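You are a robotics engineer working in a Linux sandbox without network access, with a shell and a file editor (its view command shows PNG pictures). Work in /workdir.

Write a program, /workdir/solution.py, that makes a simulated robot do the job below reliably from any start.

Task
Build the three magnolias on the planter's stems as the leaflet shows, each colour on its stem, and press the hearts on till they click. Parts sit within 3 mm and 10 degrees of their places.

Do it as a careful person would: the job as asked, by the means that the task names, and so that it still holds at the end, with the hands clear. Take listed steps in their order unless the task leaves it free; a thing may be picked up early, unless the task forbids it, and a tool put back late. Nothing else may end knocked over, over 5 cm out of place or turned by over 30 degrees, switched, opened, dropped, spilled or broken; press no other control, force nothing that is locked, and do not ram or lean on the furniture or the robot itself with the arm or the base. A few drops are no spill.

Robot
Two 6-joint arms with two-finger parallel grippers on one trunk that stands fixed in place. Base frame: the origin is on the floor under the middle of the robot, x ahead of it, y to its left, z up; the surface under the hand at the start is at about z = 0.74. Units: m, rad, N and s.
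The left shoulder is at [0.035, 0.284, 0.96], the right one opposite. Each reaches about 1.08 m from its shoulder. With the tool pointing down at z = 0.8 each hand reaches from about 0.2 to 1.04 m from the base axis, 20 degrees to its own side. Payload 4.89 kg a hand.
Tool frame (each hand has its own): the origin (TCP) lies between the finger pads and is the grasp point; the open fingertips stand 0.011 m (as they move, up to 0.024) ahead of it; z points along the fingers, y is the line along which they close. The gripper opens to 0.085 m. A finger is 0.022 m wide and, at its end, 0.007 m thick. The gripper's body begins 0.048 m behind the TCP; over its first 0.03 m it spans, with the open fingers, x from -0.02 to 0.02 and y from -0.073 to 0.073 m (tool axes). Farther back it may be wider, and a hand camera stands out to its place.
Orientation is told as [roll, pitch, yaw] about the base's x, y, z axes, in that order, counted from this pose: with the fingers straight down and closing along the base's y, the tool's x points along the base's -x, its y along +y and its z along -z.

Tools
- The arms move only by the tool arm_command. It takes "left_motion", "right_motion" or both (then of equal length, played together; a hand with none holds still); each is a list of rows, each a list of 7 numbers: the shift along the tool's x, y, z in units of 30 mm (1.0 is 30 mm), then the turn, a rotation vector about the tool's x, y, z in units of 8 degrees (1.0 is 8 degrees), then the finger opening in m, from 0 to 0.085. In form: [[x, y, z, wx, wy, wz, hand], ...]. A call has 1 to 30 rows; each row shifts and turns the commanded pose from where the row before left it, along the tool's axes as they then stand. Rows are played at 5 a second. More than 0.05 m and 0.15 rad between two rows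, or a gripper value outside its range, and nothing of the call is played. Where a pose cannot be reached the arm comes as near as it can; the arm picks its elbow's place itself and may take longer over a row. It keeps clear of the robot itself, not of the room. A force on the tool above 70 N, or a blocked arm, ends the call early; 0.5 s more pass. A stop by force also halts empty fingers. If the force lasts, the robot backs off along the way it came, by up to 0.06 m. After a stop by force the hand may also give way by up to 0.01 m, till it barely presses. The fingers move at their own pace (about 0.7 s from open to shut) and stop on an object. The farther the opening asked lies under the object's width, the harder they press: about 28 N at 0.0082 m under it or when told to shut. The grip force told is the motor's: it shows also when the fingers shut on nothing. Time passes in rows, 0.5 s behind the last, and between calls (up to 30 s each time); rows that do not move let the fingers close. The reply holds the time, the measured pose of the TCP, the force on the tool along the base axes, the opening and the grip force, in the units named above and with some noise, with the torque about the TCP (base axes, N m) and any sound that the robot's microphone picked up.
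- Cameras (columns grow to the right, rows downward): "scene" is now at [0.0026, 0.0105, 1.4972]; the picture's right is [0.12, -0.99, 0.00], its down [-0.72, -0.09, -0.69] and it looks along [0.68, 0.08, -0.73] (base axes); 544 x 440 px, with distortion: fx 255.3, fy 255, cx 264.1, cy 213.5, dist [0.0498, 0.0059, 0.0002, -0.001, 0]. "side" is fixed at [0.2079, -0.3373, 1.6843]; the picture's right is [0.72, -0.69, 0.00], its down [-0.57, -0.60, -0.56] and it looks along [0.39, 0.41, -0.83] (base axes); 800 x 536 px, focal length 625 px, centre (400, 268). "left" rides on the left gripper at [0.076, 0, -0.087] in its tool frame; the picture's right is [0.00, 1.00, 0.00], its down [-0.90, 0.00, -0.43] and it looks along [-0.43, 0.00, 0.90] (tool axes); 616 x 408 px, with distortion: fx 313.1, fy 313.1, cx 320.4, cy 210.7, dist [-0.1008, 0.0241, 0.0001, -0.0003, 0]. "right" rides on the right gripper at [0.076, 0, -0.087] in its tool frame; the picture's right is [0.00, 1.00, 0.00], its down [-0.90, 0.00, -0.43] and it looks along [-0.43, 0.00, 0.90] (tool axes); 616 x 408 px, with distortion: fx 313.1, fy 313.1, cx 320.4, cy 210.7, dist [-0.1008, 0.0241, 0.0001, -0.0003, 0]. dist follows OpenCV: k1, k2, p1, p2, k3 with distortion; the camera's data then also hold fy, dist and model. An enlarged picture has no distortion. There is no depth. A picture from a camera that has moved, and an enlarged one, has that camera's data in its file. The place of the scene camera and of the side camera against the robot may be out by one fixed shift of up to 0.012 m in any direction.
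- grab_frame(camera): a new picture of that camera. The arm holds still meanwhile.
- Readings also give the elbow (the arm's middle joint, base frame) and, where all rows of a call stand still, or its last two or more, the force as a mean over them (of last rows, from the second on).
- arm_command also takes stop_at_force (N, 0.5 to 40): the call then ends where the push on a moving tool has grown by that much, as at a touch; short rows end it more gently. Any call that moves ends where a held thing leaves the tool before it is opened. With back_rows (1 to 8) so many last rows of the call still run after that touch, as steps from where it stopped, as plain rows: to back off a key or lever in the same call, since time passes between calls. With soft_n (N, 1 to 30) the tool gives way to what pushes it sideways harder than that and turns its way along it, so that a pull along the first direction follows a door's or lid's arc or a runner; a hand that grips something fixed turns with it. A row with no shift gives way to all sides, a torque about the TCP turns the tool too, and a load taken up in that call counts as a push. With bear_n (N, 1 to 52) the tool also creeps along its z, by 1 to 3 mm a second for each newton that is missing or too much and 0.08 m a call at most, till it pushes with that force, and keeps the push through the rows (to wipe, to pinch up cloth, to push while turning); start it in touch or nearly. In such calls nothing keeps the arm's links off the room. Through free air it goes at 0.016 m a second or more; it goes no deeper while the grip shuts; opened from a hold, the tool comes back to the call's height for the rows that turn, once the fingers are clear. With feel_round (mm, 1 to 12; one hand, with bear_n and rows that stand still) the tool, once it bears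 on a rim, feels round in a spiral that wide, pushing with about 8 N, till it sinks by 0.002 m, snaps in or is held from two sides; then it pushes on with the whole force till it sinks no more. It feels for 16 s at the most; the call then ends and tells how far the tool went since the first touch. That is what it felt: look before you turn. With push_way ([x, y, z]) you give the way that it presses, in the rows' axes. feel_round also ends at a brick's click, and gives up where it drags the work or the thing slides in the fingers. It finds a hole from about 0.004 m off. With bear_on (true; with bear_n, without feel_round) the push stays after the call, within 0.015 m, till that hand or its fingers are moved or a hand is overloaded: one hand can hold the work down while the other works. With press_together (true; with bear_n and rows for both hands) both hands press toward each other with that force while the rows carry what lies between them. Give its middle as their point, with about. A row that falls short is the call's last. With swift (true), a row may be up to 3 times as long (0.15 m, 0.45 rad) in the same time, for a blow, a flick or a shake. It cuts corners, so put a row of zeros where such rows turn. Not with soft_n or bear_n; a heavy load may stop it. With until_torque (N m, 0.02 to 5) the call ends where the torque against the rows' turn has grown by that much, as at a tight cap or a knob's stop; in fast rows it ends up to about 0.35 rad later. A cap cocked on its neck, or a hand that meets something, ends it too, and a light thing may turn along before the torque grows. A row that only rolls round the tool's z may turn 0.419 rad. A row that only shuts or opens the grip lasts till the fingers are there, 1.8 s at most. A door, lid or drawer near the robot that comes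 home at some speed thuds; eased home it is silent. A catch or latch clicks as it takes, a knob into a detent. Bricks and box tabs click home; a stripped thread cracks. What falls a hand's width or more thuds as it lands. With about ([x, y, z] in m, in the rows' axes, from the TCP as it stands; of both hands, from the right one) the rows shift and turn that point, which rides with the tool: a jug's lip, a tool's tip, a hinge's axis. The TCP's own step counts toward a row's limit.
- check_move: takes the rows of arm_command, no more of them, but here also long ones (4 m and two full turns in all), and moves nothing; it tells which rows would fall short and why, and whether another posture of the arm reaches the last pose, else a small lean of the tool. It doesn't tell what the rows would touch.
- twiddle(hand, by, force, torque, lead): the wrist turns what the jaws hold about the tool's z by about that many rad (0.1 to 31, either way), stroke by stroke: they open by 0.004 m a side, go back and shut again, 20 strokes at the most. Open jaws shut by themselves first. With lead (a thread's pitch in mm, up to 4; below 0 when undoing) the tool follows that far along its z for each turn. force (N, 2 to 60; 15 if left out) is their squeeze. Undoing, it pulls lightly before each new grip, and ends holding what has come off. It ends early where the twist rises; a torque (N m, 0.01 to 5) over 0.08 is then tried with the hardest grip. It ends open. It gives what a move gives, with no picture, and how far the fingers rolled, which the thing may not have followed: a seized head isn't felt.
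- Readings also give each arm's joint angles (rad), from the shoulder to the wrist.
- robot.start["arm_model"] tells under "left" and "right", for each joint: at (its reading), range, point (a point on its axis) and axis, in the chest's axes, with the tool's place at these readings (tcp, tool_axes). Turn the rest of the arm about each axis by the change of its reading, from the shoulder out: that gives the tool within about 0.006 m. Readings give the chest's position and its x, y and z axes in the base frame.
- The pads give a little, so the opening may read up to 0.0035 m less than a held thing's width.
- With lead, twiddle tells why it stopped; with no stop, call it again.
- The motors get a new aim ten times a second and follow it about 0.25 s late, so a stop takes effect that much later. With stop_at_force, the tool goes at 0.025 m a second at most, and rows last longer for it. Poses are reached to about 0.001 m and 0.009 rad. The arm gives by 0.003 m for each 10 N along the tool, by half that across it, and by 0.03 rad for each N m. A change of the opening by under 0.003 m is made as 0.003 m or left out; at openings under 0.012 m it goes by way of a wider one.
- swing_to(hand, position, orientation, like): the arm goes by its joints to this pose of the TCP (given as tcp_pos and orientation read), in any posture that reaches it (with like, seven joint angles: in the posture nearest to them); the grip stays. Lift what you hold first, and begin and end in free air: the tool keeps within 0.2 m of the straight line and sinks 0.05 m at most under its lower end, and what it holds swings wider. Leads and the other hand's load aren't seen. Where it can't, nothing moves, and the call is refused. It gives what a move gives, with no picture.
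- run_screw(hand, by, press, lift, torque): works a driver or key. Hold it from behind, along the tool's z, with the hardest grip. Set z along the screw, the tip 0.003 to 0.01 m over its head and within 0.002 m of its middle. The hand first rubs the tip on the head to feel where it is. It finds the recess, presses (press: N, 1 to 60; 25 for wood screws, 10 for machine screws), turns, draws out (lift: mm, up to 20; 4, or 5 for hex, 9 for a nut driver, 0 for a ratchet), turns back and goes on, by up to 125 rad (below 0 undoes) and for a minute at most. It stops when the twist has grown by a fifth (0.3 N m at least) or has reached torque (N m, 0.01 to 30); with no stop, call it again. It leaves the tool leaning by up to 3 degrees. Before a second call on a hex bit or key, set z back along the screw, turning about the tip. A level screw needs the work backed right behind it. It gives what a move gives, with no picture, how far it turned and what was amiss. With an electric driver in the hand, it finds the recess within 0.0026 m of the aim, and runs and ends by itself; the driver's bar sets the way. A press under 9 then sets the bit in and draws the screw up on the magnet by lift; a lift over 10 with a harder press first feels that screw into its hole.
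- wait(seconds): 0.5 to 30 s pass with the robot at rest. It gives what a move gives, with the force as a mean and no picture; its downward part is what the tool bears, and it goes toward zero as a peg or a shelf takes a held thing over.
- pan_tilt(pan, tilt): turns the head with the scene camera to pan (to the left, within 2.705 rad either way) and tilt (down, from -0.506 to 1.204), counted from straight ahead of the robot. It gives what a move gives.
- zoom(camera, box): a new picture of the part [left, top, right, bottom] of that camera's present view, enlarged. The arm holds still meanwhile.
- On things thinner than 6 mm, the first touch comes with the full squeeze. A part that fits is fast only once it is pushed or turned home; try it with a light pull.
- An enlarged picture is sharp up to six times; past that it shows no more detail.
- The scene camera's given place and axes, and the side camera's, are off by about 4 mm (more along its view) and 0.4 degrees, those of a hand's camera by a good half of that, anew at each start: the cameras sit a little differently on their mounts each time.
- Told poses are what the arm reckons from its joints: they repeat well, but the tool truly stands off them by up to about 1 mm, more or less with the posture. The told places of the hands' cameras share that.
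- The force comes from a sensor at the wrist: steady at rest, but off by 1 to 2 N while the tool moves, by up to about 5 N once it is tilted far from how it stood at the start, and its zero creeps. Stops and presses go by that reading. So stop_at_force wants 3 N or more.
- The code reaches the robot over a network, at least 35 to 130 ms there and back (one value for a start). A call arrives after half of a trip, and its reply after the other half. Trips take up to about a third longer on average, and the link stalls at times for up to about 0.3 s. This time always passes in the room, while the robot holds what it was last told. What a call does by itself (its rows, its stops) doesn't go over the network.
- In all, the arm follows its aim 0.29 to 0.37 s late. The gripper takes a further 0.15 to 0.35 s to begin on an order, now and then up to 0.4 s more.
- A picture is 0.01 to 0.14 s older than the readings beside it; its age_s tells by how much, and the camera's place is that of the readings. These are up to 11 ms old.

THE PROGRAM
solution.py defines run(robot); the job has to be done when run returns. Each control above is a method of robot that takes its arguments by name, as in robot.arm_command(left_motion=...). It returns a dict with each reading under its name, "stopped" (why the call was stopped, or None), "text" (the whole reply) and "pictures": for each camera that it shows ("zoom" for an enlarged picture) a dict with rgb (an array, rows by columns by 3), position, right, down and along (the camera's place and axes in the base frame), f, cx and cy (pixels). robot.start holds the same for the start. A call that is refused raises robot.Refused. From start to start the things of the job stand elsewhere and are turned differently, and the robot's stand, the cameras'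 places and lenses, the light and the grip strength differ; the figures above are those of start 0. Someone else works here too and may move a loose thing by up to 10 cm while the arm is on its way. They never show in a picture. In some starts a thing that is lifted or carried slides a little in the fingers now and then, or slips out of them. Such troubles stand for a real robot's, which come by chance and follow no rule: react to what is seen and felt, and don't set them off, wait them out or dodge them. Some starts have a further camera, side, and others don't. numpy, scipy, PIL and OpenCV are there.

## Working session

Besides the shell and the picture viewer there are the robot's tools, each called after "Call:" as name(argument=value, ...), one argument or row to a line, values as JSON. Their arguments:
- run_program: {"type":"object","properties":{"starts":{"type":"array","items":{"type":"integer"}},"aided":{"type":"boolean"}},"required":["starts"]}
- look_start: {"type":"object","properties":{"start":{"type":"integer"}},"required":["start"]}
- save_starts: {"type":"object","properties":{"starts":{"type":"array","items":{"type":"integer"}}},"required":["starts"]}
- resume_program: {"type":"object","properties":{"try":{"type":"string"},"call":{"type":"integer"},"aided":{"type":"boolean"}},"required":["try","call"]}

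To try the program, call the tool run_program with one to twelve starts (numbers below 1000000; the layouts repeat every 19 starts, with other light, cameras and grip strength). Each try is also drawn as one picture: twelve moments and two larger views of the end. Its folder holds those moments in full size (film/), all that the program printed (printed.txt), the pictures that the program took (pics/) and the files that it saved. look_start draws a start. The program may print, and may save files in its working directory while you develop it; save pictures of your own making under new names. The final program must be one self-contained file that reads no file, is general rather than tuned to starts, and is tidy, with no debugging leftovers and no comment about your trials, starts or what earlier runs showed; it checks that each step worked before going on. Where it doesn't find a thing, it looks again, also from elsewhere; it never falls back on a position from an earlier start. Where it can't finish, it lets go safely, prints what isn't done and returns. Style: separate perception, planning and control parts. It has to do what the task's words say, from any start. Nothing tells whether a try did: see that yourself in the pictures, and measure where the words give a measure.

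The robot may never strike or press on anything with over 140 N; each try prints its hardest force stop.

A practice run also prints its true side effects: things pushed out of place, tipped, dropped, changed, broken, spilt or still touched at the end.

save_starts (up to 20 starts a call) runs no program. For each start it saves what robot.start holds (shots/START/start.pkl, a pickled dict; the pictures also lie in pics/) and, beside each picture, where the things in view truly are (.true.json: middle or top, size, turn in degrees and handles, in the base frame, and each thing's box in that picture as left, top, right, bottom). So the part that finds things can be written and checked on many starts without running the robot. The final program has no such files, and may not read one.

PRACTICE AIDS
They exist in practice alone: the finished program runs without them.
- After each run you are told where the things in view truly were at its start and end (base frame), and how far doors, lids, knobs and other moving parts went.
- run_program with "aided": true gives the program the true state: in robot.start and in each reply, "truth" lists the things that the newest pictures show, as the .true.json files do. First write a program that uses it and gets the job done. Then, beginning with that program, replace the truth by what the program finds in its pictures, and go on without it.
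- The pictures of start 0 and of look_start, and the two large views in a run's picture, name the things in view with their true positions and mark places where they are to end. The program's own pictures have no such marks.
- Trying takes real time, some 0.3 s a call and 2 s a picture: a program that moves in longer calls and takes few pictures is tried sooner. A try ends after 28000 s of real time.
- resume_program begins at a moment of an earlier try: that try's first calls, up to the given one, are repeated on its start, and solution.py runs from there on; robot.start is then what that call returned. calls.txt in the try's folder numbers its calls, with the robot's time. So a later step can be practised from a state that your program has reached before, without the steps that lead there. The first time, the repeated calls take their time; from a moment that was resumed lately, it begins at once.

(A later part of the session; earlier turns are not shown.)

```bash
cd /workdir && cat src/d_see.py; cat harness.py mkdev.sh
```

```text
# ======================================================================================
# Perception: colours and shapes
# ======================================================================================

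def sample(image, pixels):
    """The image's values at (column, row) places, interpolated; zero outside."""
    places = np.clip(pixels, -9, 9999).astype(np.float32).reshape(-1, pixels.shape[-2], 2)
    return cv2.remap(image, places, None, cv2.INTER_LINEAR).reshape(pixels.shape[:-1] + image.shape[2:])


def soften(mask, sigma=0.7):
    return cv2.GaussianBlur(mask.astype(np.float32), (0, 0), sigma)


def log_colours(rgb, sigma):
    """Red and blue against green, and green itself, all as logarithms."""
    logs = np.log(cv2.GaussianBlur(rgb.astype(np.float32), (0, 0), sigma) + 4)
    return logs[..., 0] - logs[..., 1], logs[..., 2] - logs[..., 1], logs[..., 1]


def table_colour(red, blue, light, usable):
    """The table is the bluest of the large, nearly grey surfaces in a picture."""
    edges = np.linspace(-0.35, 0.35, 71)
    counts = ndimage.gaussian_filter(np.histogram2d(red[usable], blue[usable], (edges, edges))[0], 1.2)
    peaks = np.argwhere((counts == ndimage.maximum_filter(counts, 5)) & (counts >= 0.2 * counts.max()))
    tint = edges[peaks[np.argmax(peaks[:, 1] - peaks[:, 0])]] + 0.005
    table = usable & (np.hypot(red - tint[0], blue - tint[1]) < 0.03)
    return [np.median(channel[table]) if table.any() else 0.0 for channel in (red, blue, light)]


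class Picture:
    """A view whose pixels are sorted by their tint against the table's, whatever the light."""

    def __init__(self, view, fingers):
        self.view = view
        self.clear = np.ones(view.rgb.shape[:2], np.float32)
        for finger in fingers:
            self.hide(finger)
        red, blue, light = log_colours(view.rgb, 0.8)
        burnt = view.rgb.max(axis=2) > 244
        usable = (self.clear > 0) & (light > np.log(40)) & ~burnt
        red, blue, light = (c - t for c, t in zip((red, blue, light), table_colour(red, blue, light, usable)))
        strength, hue = np.hypot(red, blue), np.degrees(np.arctan2(blue, red))

        def tinted(least, first, last):
            return (strength > least) & (first < hue) & (hue < last)

        pale = (tinted(0.06, -100, -20) & (light > -0.7)) | ((light > 0.33) & (burnt | (red - blue > 0.045)))
        self.masks = {"table": (strength < 0.05) & (light > -1.5) & ~pale,
                      "green": tinted(0.22, -145, -110), "grass": tinted(0.3, -110, -93),
                      "yellow": tinted(0.38, -88, -66), "pink": tinted(0.25, -2, 38),
                      "white": pale & (strength < 0.36),
                      "cup": tinted(0.3, -88, -50), "dome": tinted(0.2, -140, -88), "hub": tinted(0.2, -130, -80)}
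        self.masks["heart"] = self.masks["cup"] | self.masks["dome"]
        self.soft = {name: soften(mask) for name, mask in self.masks.items()}

    def hide(self, corners):
        """Marks what a convex thing with these corners covers."""
        ahead = (corners - self.view.position) @ self.view.axes[2] > 0.02
        if ahead.sum() > 2:
            hull = cv2.convexHull(self.view.project(corners[ahead]).astype(np.int32))
            cv2.fillConvexPoly(self.clear, hull, 0)

    def read(self, colour, points):
        """How much each point shows this colour, and whether it is in plain sight."""
        pixels = self.view.project(points)
        return sample(self.soft[colour], pixels), sample(self.clear, pixels)

    def contrast(self, colour, inner, outer):
        """For pairs of points: how much more the inner ones show the colour, and which count."""
        (inside, seen), (outside, also_seen) = self.read(colour, inner), self.read(colour, outer)
        return inside - outside, seen * also_seen


def weighted(values, weights, least=1e-6):
    """Weighted mean along the last axis; it fades where the weights add up to less than least."""
    return np.sum(values * weights, -1) / np.maximum(np.sum(weights, -1), least)


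def best_of(score, guesses):
    scores = np.concatenate([score(guesses[i:i + 500]) for i in range(0, len(guesses), 500)])
    return guesses[np.argmax(scores)], float(scores.max())


def grid(*ranges):
    return np.stack(np.meshgrid(*ranges, indexing="ij"), -1).reshape(-1, len(ranges))


def climb(score, start, steps, rounds=5):
    """Closes in on the best score by ever finer grids. The score takes many guesses at once."""
    pattern = grid(*[np.arange(-2, 3) if len(steps) < 4 else np.arange(-1, 2)] * len(steps))
    pattern = pattern[np.argsort(np.sum(pattern ** 2, 1), kind="stable")]
    best, value = np.asarray(start, float), 0.0
    for k in range(rounds):
        best, value = best_of(score, best + pattern * np.asarray(steps) * (0.5 if len(steps) < 4 else 0.75) ** k)
    return best, value


def stood(points, sites, height=TABLE):
    """The points of a shape, set up at each of many sites (x, y, turn)."""
    origins = np.c_[sites[:, :2], np.full(len(sites), height)]
    return points @ turn_about_z(sites[:, 2]).transpose(0, 2, 1) + origins[:, None]


def petal_outline(kind, count=14):
    """Points on a ring's outer edge, with their level normals."""
    half_width, skew, bluntness, rise, curl = kind.petal
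    t = np.linspace(0.12, 0.999, 400)
    edge = np.c_[6 * MM + (kind.radius - 6 * MM) * t, half_width * np.sin(np.pi * t ** skew) ** bluntness,
                 2 * MM + rise * t ** curl]
    overlapped = np.flatnonzero(np.arctan2(edge[:, 1], edge[:, 0]) > 0.88 * np.pi / kind.petals)
    edge = edge[overlapped.max(initial=0):]
    tangent = np.gradient(edge, axis=0)
    length = np.cumsum(np.linalg.norm(tangent[:, :2], axis=1))
    chosen = np.searchsorted(length, (np.arange(count) + 0.5) / count * length[-1])
    half = np.stack([edge, unit(np.cross(UP, tangent))])[:, chosen]
    petal = np.concatenate([half, half * (1, -1, 1)], axis=1)
    return np.concatenate([petal @ turn_about_z(2 * np.pi * k / kind.petals).T for k in range(kind.petals)], axis=1)


def turned_solid(profile, count=32):
    """Points and normals of a solid of revolution; a profile row is height, radius, normal's slope."""
    rows = grid(np.arange(len(profile)), np.arange(count))
    height, radius, slope = np.array(profile, float)[rows[:, 0]].T
    outward = turn_about_z(2 * np.pi * (rows[:, 1] + rows[:, 0] % 2 / 2) / count)[:, :, 0]
    return (outward * radius[:, None] * MM + np.outer(height * MM, UP),
            outward * np.cos(slope * DEG)[:, None] + np.outer(np.sin(slope * DEG), UP))


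OUTLINES = {kind: petal_outline(kind) for kind in (LEAF, LARGE, SMALL)}
HEART_SHAPE = turned_solid([(0, 4, -88), (0, 8.1, -80), (0, 8.1, -55), (0, 8.1, -30), (1, 8.2, -5), (4, 8.5, -5),
                            (7, 8.7, -5), (10, 9, -5), (12, 8.7, 0), (15, 8.3, 14), (17.7, 7.2, 28),
                            (19.9, 5.6, 43), (21.6, 3.6, 60), (22.4, 1.6, 77)], 24)
PIN_TIP = turned_solid([(-1.2, 2.55, 0), (0, 1.3, 90)], 90)[0]


def fit_ring(picture, kind, colour, near):
    """The ring of this kind and colour that best fits the picture near a place."""
    edge, normal = OUTLINES[kind]
    inner, outer = (np.concatenate([edge + side * d * normal for d in (1.8 * MM, 4 * MM)]) for side in (-1, 1))

    def score(sites):
        contrast, seen = picture.contrast(colour, stood(inner, sites), stood(outer, sites))
        return weighted(contrast, seen, 0.7 * len(inner))

    shifts = np.arange(-10, 11, 5) * MM
    start, _ = best_of(score, grid(near[0] + shifts, near[1] + shifts, np.arange(0, 360 / kind.petals, 10) * DEG))
    (x, y, turn), match = climb(score, start, (2 * MM, 2 * MM, 3 * DEG), 4)
    return Part(kind, colour, np.array([x, y, TABLE]), turn_about_z(turn), match)


def resting(kind, places, axes):
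    """The feet of parts with these axes that rest on the table, their middles over the places."""
    upward = axes[:, 2, 2] ** 4
    heights = TABLE + upward * kind.height / 2 + (1 - upward) * kind.radius
    return np.c_[places[:, :2], heights] - axes[:, :, 2] * kind.height / 2


def heart_frames(sites, tilt):
    """Feet and axes of hearts that rest at the sites, their tops tilted by this much from upright."""
    axes = turn_about_z(sites[:, 2]) @ Rotation.from_rotvec([0, tilt, 0]).as_matrix()
    return resting(HEART, sites, axes), axes


def fit_heart(picture, near):
    """The heart, in any of the stances that it can rest in, that best fits the picture near a place."""
    shape, normal = HEART_SHAPE
    view = picture.view
    across = 0.6 * MM + 1.1 / view.scale_at(near)
    is_cup, is_dome = shape[:, 2] < CUP_HEIGHT - MM, shape[:, 2] > CUP_HEIGHT + MM

    def score(sites, tilt):
        feet, axes = heart_frames(sites, tilt)
        points, normals = shape @ axes.transpose(0, 2, 1) + feet[:, None], normal @ axes.transpose(0, 2, 1)
        facing = np.sum(normals * unit(view.position - points), -1)
        contrast, seen = picture.contrast("heart", points - across * normals, points + across * normals)
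        outline = weighted(contrast * seen, np.exp(-(facing / 0.17) ** 2))
        colours = picture.read("cup", points)[0] * is_cup + picture.read("dome", points)[0] * is_dome
        return (outline + weighted(colours, np.maximum(facing - 0.05, 0) * (is_cup | is_dome))) / 2

    fits = []
    for tilt in HEART_STANCES:
        scorer = partial(score, tilt=tilt)
        turns = np.arange(0, 360 if np.sin(tilt) > 0.1 else 1, 20) * DEG
        shifts = np.arange(-2, 3, 2) * MM
        start, _ = best_of(scorer, grid(near[0] + shifts, near[1] + shifts, turns))
        site, match = climb(scorer, start, (MM, MM, 7 * DEG * np.sin(tilt)), 4)
        feet, axes = heart_frames(site[None], tilt)
        fits.append(Part(HEART, "heart", feet[0], axes[0], match))
    return max(fits, key=lambda part: part.match)


def shows_heart(picture, foot):
    """Whether the dome of a heart that stands there is to be seen."""
    points, normals = HEART_SHAPE
    facing = (normals @ unit(picture.view.position - foot) > 0.4) & (points[:, 2] > CUP_HEIGHT)
    return picture.read("dome", foot + points[facing][None])[0].mean() > 0.6


def blobs(picture, colour, join):
    """The patches of a colour, each as its place on the table and the area that it covers."""
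    view = picture.view
    mask = (picture.masks[colour] & (picture.clear > 0)).astype(np.uint8)
    mask = cv2.morphologyEx(mask, cv2.MORPH_OPEN, np.ones((3, 3), np.uint8))
    count, labels = cv2.connectedComponents(cv2.dilate(mask, np.ones((join, join), np.uint8)))
    for label, box in enumerate(ndimage.find_objects(labels), 1):
        rows, columns = np.nonzero((labels[box] == label) & (mask[box] > 0))
        pixel = columns.mean() + box[1].start, rows.mean() + box[0].start
        if view.ray(pixel)[2] < -0.6:
            place = view.on_level(pixel, TABLE + 0.01)
            yield place, len(rows) / view.scale_at(place) ** 2


def find_parts(picture, kinds=STEPS):
    """The loose parts of these kinds in a picture."""
    found = []
    view = picture.view
    join = int(0.014 * view.focal[0] / (view.position[2] - TABLE)) | 1
    for colour in ("green", "pink", "white", "yellow"):
        sorts = [kind for kind in ((LEAF,) if colour == "green" else (LARGE, SMALL)) if kind in kinds]
        for place, area in blobs(picture, colour, join if colour == "green" else 1) if sorts else ():
            fits = [fit_ring(picture, kind, colour, place) for kind in sorts if 0.4 < area / kind.radius ** 2 < 5]
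            found += sorted((fit for fit in fits if fit.match > 0.55), key=lambda fit: -fit.match)[:1]
    if HEART in kinds:
        for place, area in blobs(picture, "heart", 1):
            if 1.2e-4 < area < 7e-4 and all(spacing(place, ring.foot) > ring.kind.radius / 2 for ring in found):
                found += [fit for fit in [fit_heart(picture, place)] if fit.match > 0.72]
    return found


class Edges:
    """A view's edges, of whatever colours, at one fineness."""

    def __init__(self, view, near, across):
        self.view, self.across = view, across
        self.image = np.dstack(log_colours(view.rgb, max(1.2, 0.6 * across * view.scale_at(near))))

    def strength(self, points, normals):
        """How strong the edges are that run through the points, on average."""
        inner, outer = (self.view.project(points + side * self.across * normals) for side in (-1, 1))
        step = sample(self.image, inner) - sample(self.image, outer)
        edges = np.log1p(np.hypot(step[..., 0], step[..., 1]) / 0.05) + 0.4 * np.log1p(abs(step[..., 2]) / 0.08)
        return np.mean(edges * (self.view.inside(inner) & self.view.inside(outer)), -1)


def locate(view, points, normals, guess, within):
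    """Slides a shape's edges level round a guess till they lie on edges in the picture.

    Returns the place and how strong those edges are.
    """
    def scorer(across):
        edges = Edges(view, guess, across)
        return lambda shifts: edges.strength(points + guess + np.pad(shifts, ((0, 0), (0, 1)))[:, None], normals)

    shifts = np.arange(-within, within, 0.3 * MM)
    start, _ = best_of(scorer(0.3 * MM), grid(shifts, shifts))
    shift, strength = climb(scorer(0.15 * MM), start, (0.15 * MM, 0.15 * MM), 4)
    return guess + np.r_[shift, 0], strength


def mounted_turn(view, kind, foot):
    """How a ring is turned on its stem, and by how much its outline stands out from other turns."""
    edge, normal = OUTLINES[kind]
    edges = Edges(view, foot, 0.7 * MM)

    def score(sites):
        return edges.strength(stood(edge, sites, foot[2]), stood(normal, sites * (0, 0, 1), 0))

    shifts = np.array([-1, 0, 1]) * MM
    sites = grid(foot[0] + shifts, foot[1] + shifts, np.arange(0, 360 / kind.petals, 1.5) * DEG)
    (_, _, turn), strength = climb(score, best_of(score, sites)[0], (0.4 * MM, 0.4 * MM, 0.6 * DEG), 3)
    return turn, strength - np.median(score(sites))


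def locate_hub(view, guess, within):
    """The middle of the top of a ring's hub."""
    outward = turn_about_z(np.arange(40) * 9 * DEG)[:, :, 0]
    return locate(view, np.r_[outward * HUB_RADIUS, outward * BORE_RADIUS], np.r_[outward, outward], guess, within)


def locate_pin(view, guess, within):
    """The tip of a stem's pin, by its outline."""
    ray = unit(guess - view.position)
    side = unit(np.cross(ray, UP))
    angles = np.linspace(-80, 80, 25) * DEG
    round_tip = np.outer(np.cos(angles), np.cross(side, ray)) + np.outer(np.sin(angles), side)
    way, depth = grid([-1, 1], np.linspace(1.5, 7, 12) * MM).T
    flanks = np.outer(way, side)
    points = np.r_[PIN_TIP[np.argmax(PIN_TIP @ round_tip.T, 0)], flanks * PIN_RADIUS - np.outer(depth, UP)]
    return locate(view, points, np.r_[round_tip, flanks], guess, within)


def locate_tip(view, guess, stack, within):
    """The tip of a pin that has a stack of hubs, so high, on it.

    The top hub shows where to look, and stands in for a pin that is short or hard to see.
    """
    if stack == 0:
        return locate_pin(view, guess, within)
    bare = UP * (PIN_LENGTH - stack)
    hub, hub_edges = locate_hub(view, guess - bare, within)
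    pin, pin_edges = locate_pin(view, hub + bare, 1.5 * MM)
    plain = bare[2] > HUB_HEIGHT and pin_edges > 1.3 and spacing(pin, hub) < 1.4 * MM
    return (pin, pin_edges) if plain else (hub + bare, hub_edges)


def meeting_point(views, places):
    """Where the sight lines from the views through the places meet, and how far they miss it."""
    rays = [unit(place - view.position) for view, place in zip(views, places)]
    across = [np.eye(3) - np.outer(ray, ray) for ray in rays]
    point = np.linalg.solve(sum(across), sum(a @ place for a, place in zip(across, places)))
    return point, max(np.linalg.norm(a @ (place - point)) for a, place in zip(across, places))


def camera_error(views, places, tools):
    """How far a hand's camera sits off its told place, in the tool's frame, and the misfit left.

    The places are where one point of known height appears from several turns of the tool.
    """
    rows, values = [], []
    for view, place, axes in zip(views, places, tools):
        ray = unit(place - view.position)
        across = np.eye(3) - np.outer(ray, ray)
        rows.append(np.c_[across[:, :2], -across @ axes])
        values.append(across[:, :2] @ place[:2])
    rows, values = np.concatenate(rows), np.concatenate(values)
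    solution = np.linalg.lstsq(rows, values, rcond=None)[0]
    return solution[2:], abs(rows @ solution - values).max()


# ---------------- development harness (not part of the final program) ----------------
import pickle, sys, traceback, time
_LOG = []
_DROP, _SPAN, _SEED = 0.0, (0, 1), 0
#OPTIONS
_real_run = run
def _note(*a):
    _LOG.append(dict(kind='note', text=' '.join(str(x) for x in a)))
class _Robot:
    def __init__(s, r):
        s._r = r; s.start = r.start; s.Refused = r.Refused
        _LOG.append(dict(kind='start', reply={k: v for k, v in r.start.items() if k != 'pictures'}))
        s._rng = np.random.default_rng(int(abs(r.start['left_tcp_pos'][0] * 1e4 + r.start['right_tcp_pos'][1] * 1e7)) + _SEED)
    def _call(s, name, kw, stack):
        if name == 'arm_command' and 'carry_to' in stack and 'move_alone' in stack and 'rest' not in stack and 'unload' not in stack and s._rng.random() < _DROP:
            key = [k for k in kw if k.endswith('motion')][0]; rows = [list(r) for r in kw[key]]
            k = int(len(rows) * s._rng.uniform(*_SPAN))
            rows = rows[:k + 3]
            for row in rows[k:]: row[6] = 0.04
            r = s._r.arm_command(**{key: rows})
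            _LOG.append(dict(kind='arm_command', stack=['DROP'], kw={key: rows}, reply={k: v for k, v in r.items() if k != 'pictures'}))
            r = dict(s._r.arm_command(**{key: [[0] * 7] * 4})); r['stopped'] = 'the held thing left the tool (test)'
            _LOG.append(dict(kind='note', text='DROP %d/%d' % (k, len(kw[key])), truth=r.get('truth')))
            return r
        return getattr(s._r, name)(**kw)
    def __getattr__(s, name):
        def call(**kw):
            f = sys._getframe(1); stack = []
            while f and f.f_code.co_name != 'run':
                stack.append(f.f_code.co_name); f = f.f_back
            r = s._call(name, kw, stack)
            _LOG.append(dict(kind=name, stack=stack[::-1], kw=kw, cpu=time.process_time(), reply={k: v for k, v in r.items() if k != 'pictures'}))
            return r
        return call
def _spy(owner, name, show):
    get = (lambda: owner[name]) if isinstance(owner, dict) else (lambda: getattr(owner, name))
    f = get()
    def g(*a, **k):
        r = f(*a, **k)
        try: _LOG.append(dict(kind='spy', name=name, data=show(r, *a, **k)))
        except Exception as e: _note('spy failed', name, repr(e))
        return r
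    owner.__setitem__(name, g) if isinstance(owner, dict) else setattr(owner, name, g)
def _before(owner, name, show):
    f = getattr(owner, name)
    def g(*a, **k):
        _LOG.append(dict(kind='spy', name=name, data=show(*a, **k)))
        return f(*a, **k)
    setattr(owner, name, g)
_pd = lambda p: dict(kind=p.kind.name, colour=p.colour, foot=p.foot.copy(), axes=p.axes.copy(), match=p.match)
_G = globals()
_spy(_G, 'locate_pin', lambda r, v, g, w: dict(place=r[0], edges=r[1], guess=g))
_spy(_G, 'locate_hub', lambda r, v, g, w: dict(place=r[0], edges=r[1], guess=g))
_spy(_G, 'meeting_point', lambda r, *a: dict(tip=r[0], miss=r[1]))
_spy(_G, 'camera_error', lambda r, *a: dict(error=r[0], misfit=r[1]))
_spy(_G, 'grasp', lambda r, *a: dict(foot=r.foot, axes=r.axes))
_spy(Job, 'look_at', lambda r, s, arm, part, like: dict(ok=r, **_pd(part)))
_spy(Job, 'take_stock', lambda r, s, p: dict(planter=astuple(s.scene.planter), leaflet=s.scene.leaflet and astuple(s.scene.leaflet), parts=[_pd(q) for q in s.scene.parts]))
_before(Job, 'carry_out', lambda s, part, m: dict(arm=m.arm, stem=m.stem and m.stem.index, to=m.foot, pick=m.grip.pose_for(part.foot, part.axes, s.arms[m.arm].reach), put=m.grip.pose_for(m.foot, m.axes, s.arms[m.arm].reach), **_pd(part)))
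_before(Job, 'recover', lambda s, m: dict(text=str(m)))
_print = print
def print(*a):
    _note(*a)
    if not (_DROP and str(a[0]).startswith('Trying')): _print(*a)
def run(robot):
    try:
        _real_run(_Robot(robot))
    except Exception:
        print(traceback.format_exc()[-900:])
    finally:
        pickle.dump(_LOG, open('log.pkl', 'wb'))
#!/bin/sh
cd /workdir; OPT="$1" python -c "import lib,os; open('solution.py','w').write(lib.SOURCE+open('harness.py').read().replace('#OPTIONS',os.environ['OPT']))" && python -c "import solution"
```

```bash
cd /workdir && cat collect.py cases.py drops.py sub.py lib.py; cat t19.py | head -50
```

```text
# data collection: drop parts over the planter and photograph them
def _views(job, near):
    point = np.r_[near[:2], TABLE + 0.07]
    arm = min(job.arms.values(), key=lambda arm: spacing(arm.reach.shoulder, point))
    for turn in (-80, -30, 30, 80):
        poses = job.planner.look_poses(arm.name, point, 0.19, pose_at(point, arm.reach.bearing(point) + turn * DEG))
        if poses is not None:
            job.go_to_look(arm, poses[0]); arm.shot()
    return arm
_build = Job.build
def _collect(job, kind, stem):
    rng = job.arms['left'].robot._rng
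    if not hasattr(job, 'level'): job.level = {s: rng.choice(4, p=[.25, .2, .25, .3]) for s in STEMS}
    if STEPS.index(kind) < job.level[stem]: return _build(job, kind, stem)
    if kind is HEART and job.level[stem] < 3 and rng.random() < 0.5: return True
    try:
        for _ in range(4):
            part = min((p for p in job.scene.parts if p.kind is kind and not getattr(p, 'lost', 0) and (kind in (LEAF, HEART) or p.colour == stem.colour)), key=lambda p: spacing(p.foot, job.scene.seat(kind, stem)))
            move = job.planner.next_move(part, stem)
            if move.stem is None:
                job.carry_out(part, move); continue
            arm, grip = job.arms[move.arm], move.grip
            if not job.look_at(arm, part, grip.pose_for(part.foot, part.axes, arm.reach)): continue
            job.go(arm, shifted(grip.pose_for(part.foot, part.axes, arm.reach), UP * PICK_LIFT), grip.opening, part)
            job.load = Load(arm, part, grip); job.load.grip = grasp(arm, part, grip)
            T = arm.reply['truth']; idx = 1 + int(np.argmin([spacing(t['centre'], part.foot) for t in T[1:13]]))
            off = heading(job.scene.planter.turn + rng.uniform(-np.pi, np.pi)); off[0] = -abs(off[0])
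            off *= rng.uniform(0.012, 0.035 if kind is HEART else 0.085)
            tip = np.r_[job.scene.seat(kind, stem)[:2], stem.top + STEM_LIFT] + off
            job.carry_to(tip, move.axes)
            arm.set_fingers(0.03); job.load = None; job.scene.parts.remove(part); arm.rise(0.02)
            _LOG.append(dict(kind='spy', name='lost', data=dict(kind=kind.name, colour=part.colour, near=tip, idx=idx, arm=arm.name,
                planter=astuple(job.scene.planter), leaflet=astuple(job.scene.leaflet), built=[(k.name, s.index) for k, s in job.scene.built], parts=[_pd(q) for q in job.scene.parts], errors={n: a.camera_error for n, a in job.arms.items()})))
            t = _views(job, tip).reply['truth'][idx]
            part.foot = np.array(t['centre']) - UP * kind.height / 2; part.lost = True; job.scene.parts.append(part)
            break
    except (Mishap, AttributeError, ValueError) as e:
        _note('skip', repr(e))
        if job.load: job.unload()
    return True
Job.build = _collect
Job.clear_round_planter = lambda s: None
"""dev: the collected stray cases"""
from lib import *
from lg import load,attach
import glob
KIND={k.name:k for k in STEPS}
def cases(pats=('015*',)):
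  for run in sorted(sum((glob.glob('/workdir/runs/'+a) for a in pats),[])):
    run,L=load(run);P=attach(run,L)
    for i,e in enumerate(L):
        if e.get('name')!='lost': continue
        d=e['data'];pics=[]
        for x in L[i+1:]:
            if x['kind']=='arm_command': last=x;arm='left' if 'left_motion' in x['kw'] else 'right'
            if 'stack' in x and '_views' not in x['stack']: break
            if x['kind']=='grab_frame':
                R=Rotation.from_euler('xyz',last['reply'][arm+'_orientation']).as_matrix()@FINGERS_DOWN
                p=loadpic(x['file']);p['position']=p['position']+R@d['errors'][arm];pics.append(p);T=x['reply']['truth']
        if not pics: continue
        scene=Scene(Site(*d['planter']),Site(*d['leaflet']),[Part(KIND[q['kind']],q['colour'],q['foot'],q['axes']) for q in d['parts']],{(KIND[k],STEMS[s]) for k,s in d['built']})
        yield dict(run=run[-7:],n=e['n'],kind=KIND[d['kind']],colour=d['colour'],near=d['near'],truth=T[d['idx']],T=T,pics=pics,scene=scene)
if __name__=='__main__':
    ims=[]
    for k,c in enumerate(cases()):
        t=c['truth'];print(k,c['run'],c['n'],c['kind'].name[:5],c['colour'],len(c['pics']),c['scene'].planter.local(t['centre']).round(3),t['tilt'])
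        p=c['pics'][min(1,len(c['pics'])-1)];px=View(p).project(np.array(t['centre']))
        im=cv2.getRectSubPix(np.ascontiguousarray(p['rgb'][...,::-1]),(200,200),tuple(map(float,np.clip(px,0,600))))
        ims.append(cv2.putText(im,'%d t%d'%(k,t['tilt']),(3,16),0,0.6,(0,0,255),2))
    montage(ims,8,'v/a.png',1.0)
"""dev: outcomes of test drops"""
from lib import *
from lg import load
import glob
def drops(pats):
  for run in sorted(sum((glob.glob('/workdir/runs/'+a) for a in pats),[])):
    run,L=load(run);prev=None
    for i,e in enumerate(L):
        if e.get('name')=='carry_out': co=e['data']
        if e.get('name')=='grasp':
            T0=next(x for x in L[i::-1] if 'reply' in x)['reply']['truth'][:13]
            idx=1+int(np.argmin([spacing(t['centre'],co['foot']) for t in T0[1:]]))
        if e['kind']=='note' and e['text'].startswith('DROP'):
            after=[x for x in L[i:] if 'reply' in x][:4]
            t=after[-1]['reply']['truth'][idx];p=T0[0];site=Site(*p['centre'][:2],np.radians(p['yaw']))
            tcp=after[0]['reply'][co['arm']+'_tcp_pos']
            yield run,e['n'],e['text'],co,idx,t,site,np.array(tcp)
if __name__=='__main__':
  for run,n,text,co,idx,t,site,tcp in drops(sys.argv[1:]):
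    print(run[-7:],n,text[5:],t['name'][:5] if idx<10 else 'heart',idx,'stem',co['stem'],'from z %.2f'%tcp[2],'dist %.2f'%spacing(tcp,t['centre']),'local',site.local(t['centre']).round(3),'tilt',t['tilt'])
def sub(f,a,b):
    s=open('/workdir/src/'+f).read(); assert a in s,(f,a); open('/workdir/src/'+f,'w').write(s.replace(a,b))
def cut(f,a,b,new):
    s=open('/workdir/src/'+f).read(); i=s.index(a); j=s.index(b,i) if b else len(s); open('/workdir/src/'+f,'w').write(s[:i]+new+s[j:])
"""dev: the program's parts, loaded together"""
import os
FILES=[f for f in ('a_head','b_kit','c_geom','d_see','d_survey','d_stray','e0_body','e_kin','f_plan','g_ctl','h_job') if os.path.exists('/workdir/src/'+f+'.py')]
SOURCE=''.join(open('/workdir/src/'+f+'.py').read() for f in FILES)
open('/workdir/_all.py','w').write(SOURCE)
from _all import *
from data import *
import pickle,time,sys
def tool_of(V):
    CAMR=np.array([[0,1,0],[-0.9023,0,-0.4312],[-0.4312,0,0.9023]]).T
    R=V.axes.T@CAMR.T; return V.position-R@CAMERA,R
def picture(p,g=0.085):
    V=View(p);t,R=tool_of(V);return Picture(V,finger_hulls(pose_of(t,R,0),g))
PAL={'table':(120,70,40),'green':(0,160,0),'grass':(0,255,150),'yellow':(0,220,255),'pink':(200,0,255),'white':(255,255,255)}
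def paint(P):
    im=np.zeros_like(P.view.rgb)
    for k,c in PAL.items(): im[P.masks[k]]=c
    im[P.clear==0]//=3
    return im
from dev_montage import montage
"""dev: stray ring fit"""
from t18 import *
from multiprocessing import Pool
def centre(p): return p.foot+p.axes@np.array([{LEAF:0.012,SMALL:0.0035}.get(p.kind,0),0,p.kind.height/2])
def one(a):
    k,c=a
    P=[picture(p) for p in c['pics']];M=[bore_map(p) for p in P];t0=time.process_time()
    t=np.array(c['truth']['centre'])
    fits=[fit_stray_ring(P,c['kind'],c['colour'],q) for q in marked_places(P,M,known(c),6) if spacing(q,c['near'])<0.25]
    fits.sort(key=lambda f:-f.match);f=fits[0]
    txt='%d true %d | '%(k,c['truth']['tilt'])+' | '.join('m%.2f d%.0f t%.0f'%(f.match,np.linalg.norm(f.middle-t)*1e3,np.degrees(np.arccos(f.axes[2,2]))) for f in fits[:3])+' %.0fs'%(time.process_time()-t0)
    p=P[1];im=np.ascontiguousarray(p.view.rgb[...,::-1])
    for q in p.view.project(OUTLINES[f.kind][0]@f.axes.T+f.foot): cv2.circle(im,tuple(q.round().astype(int).tolist()),1,(255,0,0),-1)
    im=cv2.getRectSubPix(im,(200,200),tuple(map(float,np.clip(p.view.project(t),0,600))))
    return txt,cv2.putText(im,'%d t%d'%(k,c['truth']['tilt']),(3,16),0,0.6,(0,0,255),2)
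if __name__=='__main__':
  cv2.setNumThreads(1)
  C=[(k,c) for k,c in enumerate(cases()) if c['kind'] is not HEART and c['truth']['centre'][2]>0.7 and (len(sys.argv)<2 or str(k) in sys.argv)]
  R=Pool(2).map(one,C,1)
  for r in R: print(r[0])
  montage([r[1] for r in R],7,'v/a.png',1.0)
```

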